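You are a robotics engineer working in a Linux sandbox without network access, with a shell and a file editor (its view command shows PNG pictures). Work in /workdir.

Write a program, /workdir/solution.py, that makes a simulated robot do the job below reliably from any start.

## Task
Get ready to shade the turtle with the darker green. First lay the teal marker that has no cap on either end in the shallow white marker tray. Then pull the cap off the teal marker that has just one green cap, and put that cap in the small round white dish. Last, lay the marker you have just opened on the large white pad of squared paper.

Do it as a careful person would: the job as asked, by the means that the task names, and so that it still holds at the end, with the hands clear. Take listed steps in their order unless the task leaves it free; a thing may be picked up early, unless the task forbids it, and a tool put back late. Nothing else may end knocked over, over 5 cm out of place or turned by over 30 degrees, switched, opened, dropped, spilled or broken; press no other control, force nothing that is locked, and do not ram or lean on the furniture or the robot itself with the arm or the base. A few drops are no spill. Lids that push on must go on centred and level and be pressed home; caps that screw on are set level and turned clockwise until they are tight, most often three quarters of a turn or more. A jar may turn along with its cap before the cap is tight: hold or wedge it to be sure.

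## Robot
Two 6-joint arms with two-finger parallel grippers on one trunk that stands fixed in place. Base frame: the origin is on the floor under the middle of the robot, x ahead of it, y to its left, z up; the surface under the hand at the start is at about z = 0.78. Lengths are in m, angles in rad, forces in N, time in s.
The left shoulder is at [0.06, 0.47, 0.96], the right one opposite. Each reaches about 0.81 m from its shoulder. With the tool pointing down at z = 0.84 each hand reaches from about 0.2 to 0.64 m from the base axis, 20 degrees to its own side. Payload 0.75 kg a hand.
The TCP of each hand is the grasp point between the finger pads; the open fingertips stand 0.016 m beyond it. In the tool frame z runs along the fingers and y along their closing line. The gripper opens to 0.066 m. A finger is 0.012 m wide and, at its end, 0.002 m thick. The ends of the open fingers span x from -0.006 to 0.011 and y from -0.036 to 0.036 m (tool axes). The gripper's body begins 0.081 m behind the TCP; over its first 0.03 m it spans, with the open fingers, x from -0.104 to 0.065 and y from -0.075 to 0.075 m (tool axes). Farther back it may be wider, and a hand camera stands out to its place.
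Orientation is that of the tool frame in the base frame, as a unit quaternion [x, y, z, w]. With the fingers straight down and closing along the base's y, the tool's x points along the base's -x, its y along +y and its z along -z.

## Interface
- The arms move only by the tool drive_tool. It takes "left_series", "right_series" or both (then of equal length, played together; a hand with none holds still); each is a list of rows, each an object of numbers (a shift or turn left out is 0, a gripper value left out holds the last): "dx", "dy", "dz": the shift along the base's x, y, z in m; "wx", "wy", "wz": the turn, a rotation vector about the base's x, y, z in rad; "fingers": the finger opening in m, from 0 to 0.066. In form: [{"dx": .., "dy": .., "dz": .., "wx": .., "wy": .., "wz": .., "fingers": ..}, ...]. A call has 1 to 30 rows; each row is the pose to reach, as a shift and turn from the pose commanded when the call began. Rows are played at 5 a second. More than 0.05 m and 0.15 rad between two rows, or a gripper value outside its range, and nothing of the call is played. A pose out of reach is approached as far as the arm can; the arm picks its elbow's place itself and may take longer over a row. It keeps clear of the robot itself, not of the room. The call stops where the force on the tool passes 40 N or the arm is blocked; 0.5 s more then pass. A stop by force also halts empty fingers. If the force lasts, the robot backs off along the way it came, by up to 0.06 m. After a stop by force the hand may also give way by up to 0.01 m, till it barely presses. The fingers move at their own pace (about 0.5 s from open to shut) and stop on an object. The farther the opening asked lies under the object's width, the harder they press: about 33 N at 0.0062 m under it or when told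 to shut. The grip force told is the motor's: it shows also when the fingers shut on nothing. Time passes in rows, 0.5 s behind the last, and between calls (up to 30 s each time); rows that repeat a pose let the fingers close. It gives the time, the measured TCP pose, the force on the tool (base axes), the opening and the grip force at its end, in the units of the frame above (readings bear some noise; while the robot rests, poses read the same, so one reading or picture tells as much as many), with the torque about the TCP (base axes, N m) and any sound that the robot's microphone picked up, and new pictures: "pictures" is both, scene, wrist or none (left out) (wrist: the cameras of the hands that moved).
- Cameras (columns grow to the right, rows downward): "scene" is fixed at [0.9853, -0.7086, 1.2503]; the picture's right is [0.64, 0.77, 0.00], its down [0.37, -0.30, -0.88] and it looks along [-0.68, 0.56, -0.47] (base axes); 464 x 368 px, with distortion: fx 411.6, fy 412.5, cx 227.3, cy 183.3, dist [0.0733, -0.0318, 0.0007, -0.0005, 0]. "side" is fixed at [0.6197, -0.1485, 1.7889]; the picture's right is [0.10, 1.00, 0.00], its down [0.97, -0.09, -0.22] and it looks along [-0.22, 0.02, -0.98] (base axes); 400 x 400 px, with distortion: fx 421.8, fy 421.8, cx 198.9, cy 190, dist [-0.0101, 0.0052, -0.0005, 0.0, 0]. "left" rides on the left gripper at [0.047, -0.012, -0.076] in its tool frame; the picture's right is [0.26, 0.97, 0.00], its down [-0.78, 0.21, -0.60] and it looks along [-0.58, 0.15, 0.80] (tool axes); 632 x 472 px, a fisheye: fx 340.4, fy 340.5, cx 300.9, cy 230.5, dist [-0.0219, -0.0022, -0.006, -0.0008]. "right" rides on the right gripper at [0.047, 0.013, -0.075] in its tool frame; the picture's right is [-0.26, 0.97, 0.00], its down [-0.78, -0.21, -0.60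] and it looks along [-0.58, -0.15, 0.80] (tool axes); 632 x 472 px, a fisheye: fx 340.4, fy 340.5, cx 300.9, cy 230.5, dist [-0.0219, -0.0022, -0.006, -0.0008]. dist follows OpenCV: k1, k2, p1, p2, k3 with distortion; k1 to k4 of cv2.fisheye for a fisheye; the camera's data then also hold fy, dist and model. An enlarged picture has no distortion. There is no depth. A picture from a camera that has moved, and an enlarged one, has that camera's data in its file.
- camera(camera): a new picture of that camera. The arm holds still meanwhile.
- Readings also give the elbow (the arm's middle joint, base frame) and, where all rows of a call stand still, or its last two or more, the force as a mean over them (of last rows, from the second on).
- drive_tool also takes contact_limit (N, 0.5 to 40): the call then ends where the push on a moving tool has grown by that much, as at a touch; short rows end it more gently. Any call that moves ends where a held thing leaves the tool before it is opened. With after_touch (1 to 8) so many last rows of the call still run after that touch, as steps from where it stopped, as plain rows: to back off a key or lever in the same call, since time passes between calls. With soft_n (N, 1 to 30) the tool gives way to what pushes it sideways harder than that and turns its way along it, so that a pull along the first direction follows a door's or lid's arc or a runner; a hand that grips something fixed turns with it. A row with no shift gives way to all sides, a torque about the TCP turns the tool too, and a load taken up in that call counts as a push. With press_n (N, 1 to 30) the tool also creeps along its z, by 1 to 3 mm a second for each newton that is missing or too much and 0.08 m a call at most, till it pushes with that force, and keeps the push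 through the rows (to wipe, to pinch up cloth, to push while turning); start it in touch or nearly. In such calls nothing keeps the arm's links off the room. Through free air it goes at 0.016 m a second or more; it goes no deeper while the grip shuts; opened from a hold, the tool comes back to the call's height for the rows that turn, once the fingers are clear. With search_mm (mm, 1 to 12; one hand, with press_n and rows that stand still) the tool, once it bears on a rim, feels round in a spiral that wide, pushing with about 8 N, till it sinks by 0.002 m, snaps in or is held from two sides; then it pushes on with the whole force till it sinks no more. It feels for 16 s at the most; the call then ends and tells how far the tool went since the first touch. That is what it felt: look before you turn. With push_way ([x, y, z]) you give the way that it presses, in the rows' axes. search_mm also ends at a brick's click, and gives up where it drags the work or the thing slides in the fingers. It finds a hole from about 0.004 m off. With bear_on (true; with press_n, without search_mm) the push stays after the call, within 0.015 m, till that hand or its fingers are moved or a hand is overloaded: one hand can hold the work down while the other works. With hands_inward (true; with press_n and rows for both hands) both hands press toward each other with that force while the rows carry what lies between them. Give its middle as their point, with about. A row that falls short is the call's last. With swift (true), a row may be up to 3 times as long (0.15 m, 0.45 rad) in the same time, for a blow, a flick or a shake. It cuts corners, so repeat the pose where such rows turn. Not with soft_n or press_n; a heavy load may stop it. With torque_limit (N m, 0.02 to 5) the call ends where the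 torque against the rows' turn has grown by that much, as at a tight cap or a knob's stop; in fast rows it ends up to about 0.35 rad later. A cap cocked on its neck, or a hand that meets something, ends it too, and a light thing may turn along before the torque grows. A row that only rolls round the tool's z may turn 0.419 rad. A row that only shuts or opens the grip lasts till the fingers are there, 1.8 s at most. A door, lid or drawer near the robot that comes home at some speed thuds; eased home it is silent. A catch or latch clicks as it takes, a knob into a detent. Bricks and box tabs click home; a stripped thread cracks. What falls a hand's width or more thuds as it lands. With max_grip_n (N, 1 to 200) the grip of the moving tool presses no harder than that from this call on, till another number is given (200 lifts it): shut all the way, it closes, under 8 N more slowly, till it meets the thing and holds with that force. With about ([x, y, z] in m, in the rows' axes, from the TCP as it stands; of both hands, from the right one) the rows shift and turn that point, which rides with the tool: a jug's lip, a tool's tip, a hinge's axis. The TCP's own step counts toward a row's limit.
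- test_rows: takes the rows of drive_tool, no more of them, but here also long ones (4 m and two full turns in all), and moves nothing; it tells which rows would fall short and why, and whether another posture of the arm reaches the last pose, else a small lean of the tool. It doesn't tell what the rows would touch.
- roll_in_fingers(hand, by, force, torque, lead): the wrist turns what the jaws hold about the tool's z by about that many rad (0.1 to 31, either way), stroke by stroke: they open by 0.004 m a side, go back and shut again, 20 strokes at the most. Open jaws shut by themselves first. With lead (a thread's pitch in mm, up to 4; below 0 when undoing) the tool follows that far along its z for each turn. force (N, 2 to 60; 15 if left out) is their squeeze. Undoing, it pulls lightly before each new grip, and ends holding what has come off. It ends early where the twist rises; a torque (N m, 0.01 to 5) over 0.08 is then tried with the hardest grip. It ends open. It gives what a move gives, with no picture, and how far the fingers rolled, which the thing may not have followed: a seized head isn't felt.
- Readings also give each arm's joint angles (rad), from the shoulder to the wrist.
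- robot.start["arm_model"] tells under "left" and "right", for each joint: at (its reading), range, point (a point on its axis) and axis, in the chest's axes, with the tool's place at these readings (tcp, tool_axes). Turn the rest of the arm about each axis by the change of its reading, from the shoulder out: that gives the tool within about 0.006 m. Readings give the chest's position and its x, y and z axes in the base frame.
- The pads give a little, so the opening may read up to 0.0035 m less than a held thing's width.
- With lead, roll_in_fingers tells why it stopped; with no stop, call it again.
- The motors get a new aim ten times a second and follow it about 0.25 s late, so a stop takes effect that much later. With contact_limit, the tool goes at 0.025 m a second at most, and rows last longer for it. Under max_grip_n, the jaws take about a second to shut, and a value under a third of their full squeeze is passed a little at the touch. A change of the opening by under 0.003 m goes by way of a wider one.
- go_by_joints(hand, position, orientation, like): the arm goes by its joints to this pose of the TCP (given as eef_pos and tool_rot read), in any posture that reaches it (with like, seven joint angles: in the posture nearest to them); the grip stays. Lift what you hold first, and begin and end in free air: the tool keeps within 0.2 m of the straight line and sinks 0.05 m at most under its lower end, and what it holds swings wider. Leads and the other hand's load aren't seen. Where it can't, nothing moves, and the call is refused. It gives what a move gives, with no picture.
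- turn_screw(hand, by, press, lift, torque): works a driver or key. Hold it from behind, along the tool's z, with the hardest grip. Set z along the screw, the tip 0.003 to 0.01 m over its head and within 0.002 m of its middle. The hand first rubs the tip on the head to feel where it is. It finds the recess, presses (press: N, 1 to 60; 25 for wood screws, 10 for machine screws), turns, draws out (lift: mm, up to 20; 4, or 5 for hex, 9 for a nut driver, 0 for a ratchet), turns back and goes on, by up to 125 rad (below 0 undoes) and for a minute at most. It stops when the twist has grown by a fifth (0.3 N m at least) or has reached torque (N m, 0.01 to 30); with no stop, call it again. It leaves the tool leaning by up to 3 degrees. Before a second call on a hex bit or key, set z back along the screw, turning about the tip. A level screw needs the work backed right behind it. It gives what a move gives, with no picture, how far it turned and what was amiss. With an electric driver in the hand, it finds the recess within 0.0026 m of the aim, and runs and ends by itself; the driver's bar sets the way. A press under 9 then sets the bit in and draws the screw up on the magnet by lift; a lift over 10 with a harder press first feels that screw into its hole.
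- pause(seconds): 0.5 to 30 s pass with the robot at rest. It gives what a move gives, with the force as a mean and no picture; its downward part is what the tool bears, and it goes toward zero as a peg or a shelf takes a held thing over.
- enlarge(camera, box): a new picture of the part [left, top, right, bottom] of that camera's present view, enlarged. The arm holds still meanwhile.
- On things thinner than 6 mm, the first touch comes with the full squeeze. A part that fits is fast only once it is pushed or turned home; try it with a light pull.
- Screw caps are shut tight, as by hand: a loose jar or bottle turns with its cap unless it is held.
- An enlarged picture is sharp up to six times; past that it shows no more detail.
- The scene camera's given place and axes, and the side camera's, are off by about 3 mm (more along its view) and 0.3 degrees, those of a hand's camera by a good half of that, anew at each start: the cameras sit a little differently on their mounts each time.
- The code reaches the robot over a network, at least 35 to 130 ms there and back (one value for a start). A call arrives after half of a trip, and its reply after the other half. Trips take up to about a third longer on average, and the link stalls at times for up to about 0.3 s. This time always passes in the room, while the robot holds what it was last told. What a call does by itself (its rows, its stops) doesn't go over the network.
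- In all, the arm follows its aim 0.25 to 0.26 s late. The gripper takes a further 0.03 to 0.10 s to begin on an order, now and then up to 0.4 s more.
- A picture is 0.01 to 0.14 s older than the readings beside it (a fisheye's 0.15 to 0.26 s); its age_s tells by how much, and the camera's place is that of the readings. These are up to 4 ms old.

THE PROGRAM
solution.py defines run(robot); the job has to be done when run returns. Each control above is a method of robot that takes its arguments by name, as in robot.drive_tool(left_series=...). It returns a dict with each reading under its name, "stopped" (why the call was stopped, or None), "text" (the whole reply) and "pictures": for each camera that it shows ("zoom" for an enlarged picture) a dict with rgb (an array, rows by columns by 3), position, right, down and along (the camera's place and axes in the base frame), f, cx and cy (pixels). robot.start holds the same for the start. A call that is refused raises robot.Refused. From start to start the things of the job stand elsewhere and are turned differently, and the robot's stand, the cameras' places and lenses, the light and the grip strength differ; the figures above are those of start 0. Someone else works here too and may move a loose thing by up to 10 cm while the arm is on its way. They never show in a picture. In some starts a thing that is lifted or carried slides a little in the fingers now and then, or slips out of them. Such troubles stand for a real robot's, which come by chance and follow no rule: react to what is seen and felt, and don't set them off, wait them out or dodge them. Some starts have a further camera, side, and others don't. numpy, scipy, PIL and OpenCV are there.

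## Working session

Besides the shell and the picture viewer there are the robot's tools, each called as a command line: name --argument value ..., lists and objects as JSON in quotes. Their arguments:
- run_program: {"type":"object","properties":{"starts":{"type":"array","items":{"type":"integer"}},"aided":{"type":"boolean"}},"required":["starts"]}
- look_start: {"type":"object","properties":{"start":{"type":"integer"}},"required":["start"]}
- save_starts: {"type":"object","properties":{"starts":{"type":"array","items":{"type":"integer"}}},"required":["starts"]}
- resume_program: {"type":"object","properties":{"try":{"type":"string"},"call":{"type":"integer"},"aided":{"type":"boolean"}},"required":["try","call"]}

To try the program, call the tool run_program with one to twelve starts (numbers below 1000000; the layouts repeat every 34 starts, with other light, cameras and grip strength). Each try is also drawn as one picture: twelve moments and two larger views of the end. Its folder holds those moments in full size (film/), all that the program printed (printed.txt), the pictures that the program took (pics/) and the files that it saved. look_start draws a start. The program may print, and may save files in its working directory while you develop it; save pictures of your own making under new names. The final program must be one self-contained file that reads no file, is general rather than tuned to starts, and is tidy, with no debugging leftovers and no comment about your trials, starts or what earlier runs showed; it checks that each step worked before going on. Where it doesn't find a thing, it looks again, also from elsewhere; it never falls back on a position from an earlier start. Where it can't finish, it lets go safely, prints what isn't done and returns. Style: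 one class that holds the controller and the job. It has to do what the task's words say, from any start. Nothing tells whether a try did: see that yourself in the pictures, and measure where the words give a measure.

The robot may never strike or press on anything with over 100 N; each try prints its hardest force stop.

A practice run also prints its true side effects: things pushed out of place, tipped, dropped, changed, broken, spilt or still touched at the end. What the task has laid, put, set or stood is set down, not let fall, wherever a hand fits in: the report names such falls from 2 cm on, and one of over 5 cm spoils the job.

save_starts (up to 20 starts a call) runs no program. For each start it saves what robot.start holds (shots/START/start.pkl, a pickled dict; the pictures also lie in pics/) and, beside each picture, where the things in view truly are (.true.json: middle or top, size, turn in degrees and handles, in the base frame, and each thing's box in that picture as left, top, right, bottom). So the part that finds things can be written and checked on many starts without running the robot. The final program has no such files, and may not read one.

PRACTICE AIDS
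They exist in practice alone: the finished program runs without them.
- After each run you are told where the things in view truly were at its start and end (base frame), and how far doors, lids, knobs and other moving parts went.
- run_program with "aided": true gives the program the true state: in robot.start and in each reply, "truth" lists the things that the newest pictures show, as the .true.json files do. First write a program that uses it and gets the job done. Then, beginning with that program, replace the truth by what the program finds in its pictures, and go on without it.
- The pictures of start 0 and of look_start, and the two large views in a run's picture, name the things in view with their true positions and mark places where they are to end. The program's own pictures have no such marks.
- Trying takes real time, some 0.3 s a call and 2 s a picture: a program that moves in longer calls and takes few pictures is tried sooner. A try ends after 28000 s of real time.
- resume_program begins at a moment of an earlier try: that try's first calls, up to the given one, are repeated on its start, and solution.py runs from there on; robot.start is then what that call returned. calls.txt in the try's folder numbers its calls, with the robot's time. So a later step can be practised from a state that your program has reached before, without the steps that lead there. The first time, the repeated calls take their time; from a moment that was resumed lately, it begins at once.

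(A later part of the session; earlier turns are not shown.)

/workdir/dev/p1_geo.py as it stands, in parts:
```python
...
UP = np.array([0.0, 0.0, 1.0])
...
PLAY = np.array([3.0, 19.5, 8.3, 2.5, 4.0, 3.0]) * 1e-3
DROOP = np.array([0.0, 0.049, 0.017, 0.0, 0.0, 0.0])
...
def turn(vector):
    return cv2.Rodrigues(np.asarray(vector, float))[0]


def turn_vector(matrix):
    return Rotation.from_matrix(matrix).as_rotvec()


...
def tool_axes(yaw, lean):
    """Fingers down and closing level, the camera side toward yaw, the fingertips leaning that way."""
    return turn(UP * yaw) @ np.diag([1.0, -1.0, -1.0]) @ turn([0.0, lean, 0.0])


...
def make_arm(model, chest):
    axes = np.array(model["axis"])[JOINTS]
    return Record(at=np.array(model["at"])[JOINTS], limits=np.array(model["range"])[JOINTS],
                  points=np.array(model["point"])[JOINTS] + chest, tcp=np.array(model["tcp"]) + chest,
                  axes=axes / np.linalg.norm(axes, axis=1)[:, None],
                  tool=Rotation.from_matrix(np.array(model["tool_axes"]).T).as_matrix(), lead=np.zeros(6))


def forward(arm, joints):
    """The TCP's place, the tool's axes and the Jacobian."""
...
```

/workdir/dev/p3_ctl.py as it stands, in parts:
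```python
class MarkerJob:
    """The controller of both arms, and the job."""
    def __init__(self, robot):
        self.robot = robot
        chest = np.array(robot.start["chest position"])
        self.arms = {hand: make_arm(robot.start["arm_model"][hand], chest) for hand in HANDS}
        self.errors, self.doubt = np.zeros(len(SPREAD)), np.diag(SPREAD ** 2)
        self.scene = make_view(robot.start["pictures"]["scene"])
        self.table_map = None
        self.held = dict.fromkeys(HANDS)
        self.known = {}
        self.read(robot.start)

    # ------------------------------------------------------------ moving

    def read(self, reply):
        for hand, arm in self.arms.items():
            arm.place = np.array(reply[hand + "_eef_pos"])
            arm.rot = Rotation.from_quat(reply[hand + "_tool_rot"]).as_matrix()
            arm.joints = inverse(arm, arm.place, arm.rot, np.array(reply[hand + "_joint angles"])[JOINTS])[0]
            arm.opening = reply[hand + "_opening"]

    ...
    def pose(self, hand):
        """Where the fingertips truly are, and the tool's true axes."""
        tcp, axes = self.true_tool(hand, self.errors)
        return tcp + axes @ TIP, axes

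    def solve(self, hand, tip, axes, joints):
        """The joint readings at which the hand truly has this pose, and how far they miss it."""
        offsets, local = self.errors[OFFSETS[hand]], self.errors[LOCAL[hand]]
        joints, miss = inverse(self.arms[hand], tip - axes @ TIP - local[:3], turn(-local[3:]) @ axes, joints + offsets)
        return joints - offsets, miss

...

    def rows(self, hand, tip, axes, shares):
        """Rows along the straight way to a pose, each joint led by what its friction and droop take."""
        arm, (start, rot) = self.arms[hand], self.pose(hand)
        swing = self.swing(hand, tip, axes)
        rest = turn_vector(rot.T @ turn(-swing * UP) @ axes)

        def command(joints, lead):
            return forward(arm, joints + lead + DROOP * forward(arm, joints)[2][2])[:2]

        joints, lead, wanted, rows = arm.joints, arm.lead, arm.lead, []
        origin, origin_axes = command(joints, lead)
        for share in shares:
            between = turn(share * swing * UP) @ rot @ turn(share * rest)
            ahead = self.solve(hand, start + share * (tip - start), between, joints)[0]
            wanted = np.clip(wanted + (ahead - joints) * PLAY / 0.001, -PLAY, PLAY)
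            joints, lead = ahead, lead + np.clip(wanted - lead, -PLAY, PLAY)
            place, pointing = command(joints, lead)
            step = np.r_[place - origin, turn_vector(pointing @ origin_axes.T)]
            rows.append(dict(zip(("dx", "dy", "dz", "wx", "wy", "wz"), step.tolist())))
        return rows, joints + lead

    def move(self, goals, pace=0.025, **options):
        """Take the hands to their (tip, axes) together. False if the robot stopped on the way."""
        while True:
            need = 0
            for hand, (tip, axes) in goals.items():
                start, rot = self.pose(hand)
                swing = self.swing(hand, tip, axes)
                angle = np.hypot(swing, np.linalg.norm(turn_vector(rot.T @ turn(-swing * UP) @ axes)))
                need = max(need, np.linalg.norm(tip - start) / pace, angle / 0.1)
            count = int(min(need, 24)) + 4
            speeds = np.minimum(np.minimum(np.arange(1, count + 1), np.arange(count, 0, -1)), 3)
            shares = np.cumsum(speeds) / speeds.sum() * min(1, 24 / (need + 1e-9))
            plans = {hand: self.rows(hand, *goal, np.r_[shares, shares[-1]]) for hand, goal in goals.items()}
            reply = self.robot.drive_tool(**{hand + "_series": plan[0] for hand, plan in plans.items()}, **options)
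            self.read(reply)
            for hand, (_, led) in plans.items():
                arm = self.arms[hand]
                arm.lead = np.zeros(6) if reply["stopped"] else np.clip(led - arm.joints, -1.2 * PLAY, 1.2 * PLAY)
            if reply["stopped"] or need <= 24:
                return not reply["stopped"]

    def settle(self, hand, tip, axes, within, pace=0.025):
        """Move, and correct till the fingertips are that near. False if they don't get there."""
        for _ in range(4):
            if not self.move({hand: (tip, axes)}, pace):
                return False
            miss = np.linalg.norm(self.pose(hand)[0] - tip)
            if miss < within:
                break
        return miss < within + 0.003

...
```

```bash
cd /workdir/dev && python3 - <<'E'
import re
s=open('p3_ctl.py').read()
old=s[s.index("    def rows(self"):s.index("    def settle(self")]
new='''    def rows(self, hand, tip, axes, shares):
        """Rows along the straight way to a pose. Each joint is led by what its friction takes, then let rest."""
        arm, (start, rot) = self.arms[hand], self.pose(hand)
        swing = self.swing(hand, tip, axes)
        rest = turn_vector(rot.T @ turn(-swing * UP) @ axes)
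        joints = arm.joints
        lead = wanted = np.clip(arm.aim - joints, -3 * PLAY, 3 * PLAY)
        path = [(joints, lead)]
        for share in np.r_[shares, [shares[-1]] * self.HOLD]:
            between = turn(share * swing * UP) @ rot @ turn(share * rest)
            ahead = self.solve(hand, start + share * (tip - start), between, joints)[0]
            wanted = np.clip(wanted + (ahead - joints) * PLAY / 0.001, -PLAY, PLAY)
            joints, lead = ahead, lead + np.clip(wanted - lead, -PLAY, PLAY)
            path.append((joints, lead))
        path.append((joints, lead * self.KEEP))
        (origin, origin_axes, _), *poses = [forward(arm, joints + lead + DROOP * forward(arm, joints)[2][2])
                                            for joints, lead in path]
        steps = [np.r_[place - origin, turn_vector(pointing @ origin_axes.T)] for place, pointing, _ in poses]
        arm.aim = joints + lead * self.KEEP
        return [dict(zip(("dx", "dy", "dz", "wx", "wy", "wz"), step.tolist())) for step in steps]

    def move(self, goals, pace=0.025, **options):
        """Take the hands to their (tip, axes) together. False if the robot stopped on the way."""
        while True:
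            need = 0
            for hand, (tip, axes) in goals.items():
                start, rot = self.pose(hand)
                swing = self.swing(hand, tip, axes)
                angle = np.hypot(swing, np.linalg.norm(turn_vector(rot.T @ turn(-swing * UP) @ axes)))
                need = max(need, np.linalg.norm(tip - start) / pace, angle / 0.1)
            count = int(min(need, 22)) + 4
            speeds = np.minimum(np.minimum(np.arange(1, count + 1), np.arange(count, 0, -1)), 3)
            shares = np.cumsum(speeds) / speeds.sum() * min(1, 22 / (need + 1e-9))
            series = {hand + "_series": self.rows(hand, *goal, shares) for hand, goal in goals.items()}
            reply = self.robot.drive_tool(**series, **options)
            self.read(reply)
            if reply["stopped"]:
                for hand in goals:
                    self.arms[hand].aim = self.arms[hand].joints
            if reply["stopped"] or need <= 22:
                return not reply["stopped"]

'''
s=s.replace(old,new).replace("        self.read(robot.start)\n","        self.read(robot.start)\n        for arm in self.arms.values():\n            arm.aim = arm.joints\n")
open('p3_ctl.py','w').write(s)
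g=open('p1_geo.py').read().replace(", lead=np.zeros(6))",")")
open('p1_geo.py','w').write(g)
E
cat > t2.py <<'E'


np.set_printoptions(precision=1, suppress=True, linewidth=200)
class Spy:
    def __init__(s, robot): s.r=robot; s.start=robot.start; s.Refused=robot.Refused
    def __getattr__(s,n):
        def f(**k):
            r=getattr(s.r,n)(**k)
            if 'left_eef_pos' in r: s.last=r
            if r.get('stopped'): print('   STOP',r.get('time'),r['stopped'])
            return r
        return f
def run(robot):
    robot=Spy(robot); j=MarkerJob(robot); d=np.radians; P=lambda *a: np.array(a,float)
    j.HOLD,j.KEEP=2,0
    j.move({'left':(P(.32,.3,1.03),tool_axes(d(170),d(10))),'right':(P(.36,-.38,1.03),tool_axes(d(190),d(10)))})
    R=tool_axes(d(90),d(30)); L=tool_axes(d(-90),d(22))
    seqs={'right':[(P(.45,-.04,.95),R,.025),(P(.45,-.04,.88),R,.025),(P(.45,-.04,.855),R,.008),(P(.45,-.04,.895),R,.01),(P(.38,-.08,.895),R,.015),(P(.384,-.078,.893),R,.005),(P(.38,-.3,.895),tool_axes(d(180),d(25)),.025),(P(.38,-.3,.86),tool_axes(d(180),d(25)),.008)],
          'left':[(P(.38,.06,.95),L,.025),(P(.38,.02,.89),L,.01),(P(.38,0,.865),L,.005),(P(.383,0,.868),L,.005),(P(.38,.05,.868),L,.004),(P(.3,.2,.875),L,.02),(P(.3,.2,.85),L,.008),(P(.3,.2,.95),L,.01)]}
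    for hold,keep in ((1,1),(1,0),(2,0),(3,0),(2,.5)):
        j.HOLD,j.KEEP=hold,keep
        for h,seq in seqs.items():
            E=[]
            for t,A,p in seq:
                j.move({h:(t,A)},p); E.append((j.pose(h)[0]-t)*1000)
            a=j.pose(h)[0]; j.read(robot.pause(seconds=20)); E=np.array(E)
            print(hold,keep,h,'xy',np.hypot(E[:,0],E[:,1]),'z',E[:,2],'creep',(j.pose(h)[0]-a)*1000)
    j.HOLD,j.KEEP=2,0; arm=j.arms['right']; A=tool_axes(d(60),d(30))
    for x in (.62,.65,.67,.685):
        F=[]
        for t,p in ((P(x-.1,-.25,.87),.02),(P(x,-.25,.87),.02),(P(x-.02,-.25,.87),.01),(P(x,-.25,.87),.01),(P(x,-.25,.84),.008),(P(x,-.25,.90),.01)):
            ok=j.move({'right':(t,A)},p); F.append((ok,np.round((j.pose('right')[0]-t)*1000).tolist(),round(float(np.linalg.norm(robot.last['right_wrist_force'])))))
        print('far',round(float(np.linalg.norm(P(x,-.25,.87)-.216*A[:,2]-arm.points[1])),3),F)
E
cat p1_geo.py p3_ctl.py t2.py > ../solution.py
```

```text
(no output)
```

run_program --starts '[2,7,13]'

```text
start 2: the program ran to its end; ended at 542 s after 115 calls; force stops 0; side effects: none; picture: runs/007_start2/film.png
truly, at the start (base frame, m): light green marker middle [0.32, -0.235, 0.786], turned 0.0 degrees; marker tray top [0.33, -0.47, 0.782], turned 90.0 degrees; dark green marker middle [0.4, -0.115, 0.787], turned 0.0 degrees; dark green brush tip cap middle [0.4, -0.068, 0.787], turned 0.0 degrees; bead dish top [0.257, 0.011, 0.787], turned -6.0 degrees; grid paper pad middle [0.533, -0.29, 0.782], turned -92.0 degrees; spray button middle [0.53, 0.325, 0.892], slid to -0.0 (shut 0.0, open 0.006); gift box lid middle [0.525, 0.49, 0.816], turned -84.0 degrees; gift box middle [0.525, 0.49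, 0.8], turned -84.0 degrees; stamp cleaner spray middle [0.53, 0.325, 0.83], turned -90.0 degrees; sky blue marker middle [0.313, -0.472, 0.791], turned 89.0 degrees; sky blue brush tip cap middle [0.266, -0.471, 0.791], turned 89.0 degrees; sky blue fine tip cap middle [0.39, -0.473, 0.791], turned -91.0 degrees; marker tray middle [0.33, -0.47, 0.786], turned 90.0 degrees; pink marker middle [0.315, -0.511, 0.791], turned 90.0 degrees; pink brush tip cap middle [0.268, -0.511, 0.791], turned 90.0 degrees
truly, at the end (base frame, m): light green marker middle [0.32, -0.235, 0.786], turned 0.0 degrees; marker tray top [0.33, -0.47, 0.782], turned 90.0 degrees; dark green marker middle [0.4, -0.115, 0.787], turned 0.0 degrees; dark green brush tip cap middle [0.4, -0.068, 0.787], turned 0.0 degrees; bead dish top [0.257, 0.011, 0.787], turned -6.0 degrees; grid paper pad middle [0.533, -0.29, 0.782], turned -92.0 degrees; turtle stamp middle [0.744, -0.179, 0.789], turned -40.0 degrees; turtle stamp case lid middle [0.789, -0.329, 0.794], turned to -0.0 degrees (shut 0.0, open 178.0); turtle stamp case middle [0.789, -0.324, 0.784], turned -92.0 degrees; turtle card strip middle [0.528, -0.257, 0.784]; light green brush tip cap middle [0.673, -0.083, 0.787], turned 45.0 degrees; light green fine tip cap middle [0.642, -0.047, 0.787], turned 61.0 degrees; blue card blank middle [0.872, -0.115, 0.78]; spray button middle [0.53, 0.325, 0.892], slid to -0.0 (shut 0.0, open 0.006); bead dish middle [0.257, 0.011, 0.797], turned -6.0 degrees; dark green fine tip cap middle [0.67, 0.0, 0.797], turned -90.0 degrees
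truly, parts that move: spray button slides from 0 (shut) to 6 (open) mm: -0 at the start, -0 to -0 on the way, -0 at the end; turtle stamp case lid turns from 0 (shut) to 178 (open) degrees: -0 at the start, -0 to -0 on the way, -0 at the end
1 1 right xy [1.4 0.6 0.6 0.7 1.5 0.2 0.7 0.4] z [-0.1 -0.4 -0.9 -1.4 -0.5 -1.6 -1.7 -4.4] creep [-2.1 -1.1 -2.9]
1 1 left xy [0.9 0.4 0.8 0.7 1.7 0.4 2.5 0.9] z [-1.  -0.1 -1.  -1.7 -2.2 -0.2 -3.4  1.4] creep [ 1.2 -1.3  4.4]
1 0 right xy [1.2 1.8 1.3 1.4 2.1 0.6 2.  1. ] z [ 1.   0.9 -0.5 -2.1  0.2 -1.1 -3.1 -3.9] creep [ 0.7 -0.2  1.2]
1 0 left xy [1.7 0.8 0.6 1.8 2.2 1.5 3.1 1.2] z [-1.7 -1.  -1.2 -1.6 -1.4  0.4 -3.2 -0.3] creep [0.3 0.3 0. ]
2 0 right xy [3.3 1.4 1.3 1.5 1.2 1.7 1.2 0.5] z [ 0.2 -0.7 -0.4 -1.1  0.4 -2.3 -2.6 -4.3] creep [ 0.4 -0.6  1. ]
2 0 left xy [2.3 1.7 0.2 2.  2.8 2.  2.6 1.2] z [-1.1 -1.  -1.6 -1.2 -2.2  0.5 -3.6  1.5] creep [ 0.5  0.7 -0.2]
3 0 right xy [2.2 1.6 0.9 2.  0.8 1.6 1.4 0.6] z [-0.9 -0.8 -0.2 -1.4 -1.3 -0.9 -2.8 -4.4] creep [-0.1 -0.4  0.8]
3 0 left xy [2.3 1.1 1.3 2.4 2.9 1.5 3.5 1.3] z [-1.7 -0.4 -0.3 -1.3 -1.7  0.2 -4.1  0.7] creep [ 0.4  0.3 -0.4]
2 0.5 right xy [2.  1.4 0.7 1.  1.7 0.6 1.3 0.8] z [ 0.5 -2.2 -1.5 -0.8 -0.8 -1.2 -2.  -3.7] creep [-1.2 -0.3 -1.4]
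2 0.5 left xy [2.1 1.6 1.4 1.1 1.9 2.  3.  1.1] z [-0.6 -0.5 -0.4  0.7 -1.6  0.9 -4.   1.3] creep [ 0.3 -0.4  2.1]
far 0.531 [(True, [2.0, -1.0, -1.0], 5), (True, [0.0, -1.0, 1.0], 9), (True, [-0.0, -1.0, -2.0], 14), (True, [1.0, -2.0, -0.0], 8), (True, [0.0, 1.0, 2.0], 16), (True, [1.0, -2.0, -1.0], 4)]
far 0.559 [(True, [2.0, -0.0, 0.0], 2), (True, [1.0, -2.0, 2.0], 4), (True, [0.0, -1.0, -3.0], 5), (True, [2.0, -1.0, -0.0], 15), (True, [0.0, -1.0, -2.0], 14), (True, [2.0, -0.0, -3.0], 12)]
far 0.579 [(True, [0.0, -1.0, -1.0], 5), (True, [1.0, -2.0, 3.0], 24), (True, [1.0, -0.0, -3.0], 4), (True, [2.0, -2.0, 2.0], 25), (True, [1.0, -2.0, -0.0], 22), (True, [2.0, -1.0, -1.0], 12)]
far 0.593 [(True, [0.0, -1.0, -2.0], 4), (True, [1.0, -2.0, 1.0], 24), (True, [1.0, -2.0, -6.0], 26), (True, [2.0, -2.0, 5.0], 7), (True, [2.0, -1.0, 0.0], 25), (True, [1.0, -2.0, -7.0], 28)]

start 7: the program ran to its end; ended at 538 s after 115 calls; force stops 1, the hardest at 40 N; side effects: none; picture: runs/007_start7/film.png
truly, at the start (base frame, m): light green marker middle [0.37, -0.185, 0.786], turned 0.0 degrees; marker tray top [0.38, -0.42, 0.782], turned 90.0 degrees; dark green marker middle [0.45, -0.065, 0.787], turned 0.0 degrees; dark green brush tip cap middle [0.45, -0.018, 0.787], turned 0.0 degrees; bead dish top [0.357, 0.19, 0.787], turned 97.0 degrees; grid paper pad middle [0.629, -0.346, 0.782], turned 100.0 degrees; bead dish middle [0.357, 0.19, 0.797], turned 97.0 degrees; stamp scrubber middle [0.575, 0.24, 0.786], turned -88.0 degrees; sky blue brush tip cap middle [0.316, -0.421, 0.791], turned 89.0 degrees; light green fine tip cap middle [0.692, 0.003, 0.787], turned 61.0 degrees; sky blue marker middle [0.363, -0.422, 0.791], turned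 89.0 degrees; marker tray middle [0.38, -0.42, 0.786], turned 90.0 degrees; pink brush tip cap middle [0.318, -0.461, 0.791], turned 90.0 degrees; dark green fine tip cap middle [0.72, 0.05, 0.797], turned -90.0 degrees; thanks stamp middle [0.695, 0.135, 0.789], turned -82.0 degrees; sky blue fine tip cap middle [0.44, -0.423, 0.791], turned -91.0 degrees
truly, at the end (base frame, m): light green marker middle [0.37, -0.185, 0.786], turned 0.0 degrees; marker tray top [0.38, -0.42, 0.782], turned 90.0 degrees; dark green marker middle [0.45, -0.065, 0.787], turned 0.0 degrees; dark green brush tip cap middle [0.45, -0.018, 0.787], turned 0.0 degrees; bead dish top [0.357, 0.19, 0.787], turned 97.0 degrees; grid paper pad middle [0.629, -0.346, 0.782], turned 100.0 degrees; turtle card strip middle [0.64, -0.377, 0.784]; bead dish middle [0.357, 0.19, 0.797], turned 97.0 degrees; turtle stamp case lid middle [0.839, -0.279, 0.794], turned to -0.0 degrees (shut 0.0, open 178.0); turtle stamp case middle [0.839, -0.274, 0.784], turned -92.0 degrees; turtle stamp middle [0.794, -0.129, 0.789], turned -40.0 degrees; light green brush tip cap middle [0.723, -0.033, 0.787], turned 45.0 degrees; white card panel middle [0.598, -0.495, 0.78]; square punch lever middle [0.804, -0.5, 0.833], turned to -0.0 degrees (shut 0.0, open 20.0); light green fine tip cap middle [0.692, 0.003, 0.787], turned 61.0 degrees; square punch middle [0.805, -0.5, 0.803], turned -90.0 degrees
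truly, parts that move: spray button slides from 0 (shut) to 6 (open) mm: -0 at the start, -0 to -0 on the way, -0 at the end; turtle stamp case lid turns from 0 (shut) to 178 (open) degrees: -0 at the start, -0 to -0 on the way, -0 at the end; square punch lever turns from 0 (shut) to 20 (open) degrees: -0 at the start, -0 to -0 on the way, -0 at the end
1 1 right xy [1.9 0.3 0.2 1.  0.4 0.6 1.2 0.6] z [-0.4 -0.9 -1.3 -3.3 -2.1 -0.8 -3.6 -4.6] creep [-1.4 -1.3 -2.9]
1 1 left xy [0.7 0.9 0.7 0.8 0.5 2.4 1.8 1.4] z [-0.9 -0.4 -0.5 -0.1 -2.9 -1.1 -3.7  0.5] creep [ 0.9 -0.7  3.9]
1 0 right xy [1.  0.3 1.3 1.3 1.  1.2 0.6 0. ] z [ 1.5  0.3 -0.3 -3.5 -3.1 -1.1 -3.  -4.7] creep [1.  1.2 1.1]
1 0 left xy [2.3 0.9 1.9 0.3 0.4 1.4 0.4 1.5] z [-0.3 -0.7  0.  -1.1 -4.5 -1.5 -3.3 -0.9] creep [ 0.1 -0.   0.3]
2 0 right xy [1.  0.4 0.5 1.6 1.9 0.6 1.9 0.6] z [ 2.3  0.2 -0.2 -3.4 -3.1 -1.9 -4.6 -5. ] creep [-0.5  0.   1.5]
2 0 left xy [0.9 2.7 2.2 0.9 0.5 1.9 1.3 2.2] z [-1.   1.2 -1.1 -0.6 -3.1 -2.8 -3.5 -0.4] creep [-0.4 -0.3  0. ]
3 0 right xy [1.6 0.4 0.8 0.7 0.3 1.  0.5 0.8] z [ 2.   0.9  0.  -2.  -2.  -1.6 -4.4 -4.3] creep [0.9 0.7 0.6]
3 0 left xy [1.1 1.8 1.9 0.9 0.8 0.8 1.  1.7] z [-1.3 -0.4 -0.9 -0.1 -3.6 -1.4 -3.1 -0.8] creep [0.3 0.1 0.3]
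2 0.5 right xy [0.9 1.3 0.6 1.  1.5 0.9 1.4 1.2] z [-0.1 -0.8 -1.6 -3.7 -1.5 -1.5 -4.4 -3.4] creep [-1.1 -0.5 -1. ]
2 0.5 left xy [1.  1.9 1.  0.8 1.2 1.  1.3 0.6] z [ 0.5  2.1  0.5  0.1 -4.2 -1.  -4.5 -0.6] creep [ 0.2 -0.1  1.6]
far 0.531 [(True, [-0.0, 0.0, -3.0], 3), (True, [1.0, 1.0, 1.0], 16), (True, [-0.0, -0.0, -4.0], 4), (True, [1.0, -1.0, 2.0], 12), (True, [1.0, -1.0, -1.0], 4), (True, [-1.0, 1.0, -3.0], 14)]
far 0.559 [(True, [0.0, -1.0, -4.0], 4), (True, [-0.0, 0.0, -1.0], 18), (True, [0.0, 0.0, -6.0], 11), (True, [2.0, 0.0, 0.0], 18), (True, [0.0, 0.0, -1.0], 20), (True, [-1.0, -0.0, -6.0], 24)]
far 0.579 [(True, [2.0, -0.0, -2.0], 3), (True, [2.0, 1.0, 2.0], 18), (True, [-2.0, 1.0, -6.0], 11), (True, [-0.0, -0.0, -2.0], 24), (True, [0.0, 0.0, -3.0], 23), (True, [-0.0, 0.0, -5.0], 14)]
   STOP 530.4 stopped in row 3 (right hand): the force on the tool passed its limit at 40 N (the readings are from after the stop); the commanded pose is now the measured one
far 0.593 [(True, [-1.0, 0.0, -3.0], 6), (True, [0.0, -0.0, -1.0], 27), (False, [17.0, 0.0, 2.0], 33), (True, [1.0, -0.0, -8.0], 12), (True, [-1.0, -1.0, -8.0], 27), (True, [-2.0, -1.0, -20.0], 34)]

start 13: the program ran to its end; ended at 543 s after 115 calls; force stops 0; side effects: none; picture: runs/007_start13/film.png
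truly, at the start (base frame, m): light green marker middle [0.32, -0.185, 0.786], turned 0.0 degrees; marker tray top [0.33, -0.42, 0.782], turned 90.0 degrees; dark green marker middle [0.4, -0.065, 0.787], turned 0.0 degrees; dark green brush tip cap middle [0.4, -0.018, 0.787], turned 0.0 degrees; bead dish top [0.296, 0.154, 0.787], turned 108.0 degrees; grid paper pad middle [0.583, -0.33, 0.782], turned 115.0 degrees; bead dish middle [0.296, 0.154, 0.797], turned 108.0 degrees; sky blue fine tip cap middle [0.39, -0.423, 0.791], turned -91.0 degrees; sky blue marker middle [0.313, -0.422, 0.791], turned 89.0 degrees; marker tray middle [0.33, -0.42, 0.786], turned 90.0 degrees; sky blue brush tip cap middle [0.266, -0.421, 0.791], turned 89.0 degrees; pink fine tip cap middle [0.392, -0.461, 0.791], turned -90.0 degrees; pink marker middle [0.315, -0.461, 0.791], turned 90.0 degrees; pink brush tip cap middle [0.268, -0.461, 0.791], turned 90.0 degrees; yellow fine tip cap middle [0.394, -0.499, 0.791], turned -89.0 degrees; yellow marker middle [0.317, -0.5, 0.791], turned 91.0 degrees
truly, at the end (base frame, m): light green marker middle [0.32, -0.185, 0.786], turned 0.0 degrees; marker tray top [0.33, -0.42, 0.782], turned 90.0 degrees; dark green marker middle [0.4, -0.065, 0.787], turned 0.0 degrees; dark green brush tip cap middle [0.4, -0.018, 0.787], turned 0.0 degrees; bead dish top [0.296, 0.154, 0.787], turned 108.0 degrees; grid paper pad middle [0.583, -0.33, 0.782], turned 115.0 degrees; turtle stamp case lid middle [0.789, -0.279, 0.794], turned to -0.0 degrees (shut 0.0, open 178.0); turtle stamp case middle [0.789, -0.274, 0.784], turned -92.0 degrees; bead dish middle [0.296, 0.154, 0.797], turned 108.0 degrees; turtle card strip middle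 [0.602, -0.358, 0.784]; turtle stamp middle [0.744, -0.129, 0.789], turned -40.0 degrees; square punch lever middle [0.754, -0.5, 0.833], turned to -0.0 degrees (shut 0.0, open 20.0); light green brush tip cap middle [0.673, -0.033, 0.787], turned 45.0 degrees; square punch ram middle [0.728, -0.5, 0.814], slid to -0.0 (shut 0.0, open 0.008); pink card offcut middle [0.855, -0.425, 0.78]; square punch middle [0.755, -0.5, 0.803], turned -90.0 degrees
truly, parts that move: spray button slides from 0 (shut) to 6 (open) mm: -0 at the start, -0 to -0 on the way, -0 at the end; turtle stamp case lid turns from 0 (shut) to 178 (open) degrees: -0 at the start, -0 to -0 on the way, -0 at the end; square punch ram slides from 0 (shut) to 8 (open) mm: -0 at the start, -0 to -0 on the way, -0 at the end; square punch lever turns from 0 (shut) to 20 (open) degrees: -0 at the start, -0 to -0 on the way, -0 at the end
1 1 right xy [1.2 0.9 0.6 1.2 0.4 1.2 1.  0.6] z [ 0.5 -0.1 -1.2 -3.1 -2.6 -2.1 -4.4 -5.1] creep [-2.5  0.3 -3. ]
1 1 left xy [0.8 0.9 0.6 1.2 1.  1.2 1.4 0.6] z [-1.9 -2.1 -1.6 -1.3 -3.4 -1.5 -4.8  0. ] creep [ 1.5 -0.7  4.5]
1 0 right xy [1.  1.3 1.3 0.9 1.2 0.3 0.8 0.6] z [-0.9 -1.3 -1.3 -2.9 -2.4 -1.3 -4.3 -3.8] creep [1.  0.4 1.3]
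1 0 left xy [0.8 0.2 2.3 0.9 3.  1.2 1.6 0.9] z [-1.  -0.3 -0.3 -2.4 -3.6 -1.7 -4.3 -1.2] creep [0.4 0.9 0.5]
2 0 right xy [1.5 0.2 0.6 1.4 0.8 0.8 1.3 1.1] z [ 0.2 -1.  -1.7 -3.1 -2.3 -1.2 -5.1 -4.6] creep [0.9 0.1 1.4]
2 0 left xy [1.  1.2 1.7 1.9 1.  0.1 1.2 0.4] z [-3.6 -1.7 -0.9 -0.9 -3.2 -1.  -3.9  0.9] creep [ 1.2  0.5 -0.1]
3 0 right xy [1.4 1.2 0.1 0.6 1.5 1.  1.1 0.2] z [ 0.4 -0.9 -2.1 -4.3 -2.4 -1.4 -4.7 -4.9] creep [1.1 0.7 1.5]
3 0 left xy [0.4 1.2 0.4 0.9 1.6 0.5 2.4 0.6] z [-1.  -1.2 -0.9 -1.6 -3.7 -1.  -5.1  0.1] creep [-0.3  0.4 -0.3]
2 0.5 right xy [1.4 0.7 0.6 1.1 0.7 0.3 1.5 0.8] z [-0.3 -1.2 -1.7 -2.1 -2.6 -1.7 -4.5 -5.5] creep [-0.5 -0.5 -0.8]
2 0.5 left xy [0.4 1.7 1.9 2.2 1.7 0.6 1.8 1. ] z [-2.1 -0.6  0.2  1.  -2.8 -0.4 -4.6 -0.2] creep [ 1.1 -0.5  2.4]
far 0.531 [(True, [-1.0, 0.0, -2.0], 6), (True, [1.0, -1.0, -0.0], 11), (True, [1.0, -0.0, -4.0], 9), (True, [1.0, -1.0, -1.0], 2), (True, [-1.0, -1.0, -2.0], 12), (True, [1.0, -0.0, -5.0], 7)]
far 0.559 [(True, [0.0, -1.0, -4.0], 3), (True, [1.0, -1.0, 0.0], 2), (True, [-0.0, -0.0, -5.0], 12), (True, [1.0, -2.0, -1.0], 2), (True, [1.0, 0.0, 0.0], 12), (True, [0.0, -1.0, -3.0], 3)]
far 0.579 [(True, [-0.0, -2.0, -5.0], 5), (True, [1.0, -1.0, 0.0], 5), (True, [1.0, -2.0, -8.0], 7), (True, [1.0, -1.0, 1.0], 4), (True, [1.0, -1.0, -1.0], 18), (True, [-0.0, -1.0, -6.0], 27)]
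far 0.593 [(True, [-0.0, -1.0, -4.0], 8), (True, [1.0, -2.0, -0.0], 13), (True, [-0.0, -1.0, -6.0], 4), (True, [2.0, -1.0, 1.0], 17), (True, [-0.0, 0.0, -1.0], 21), (True, [1.0, 0.0, -0.0], 22)]
```

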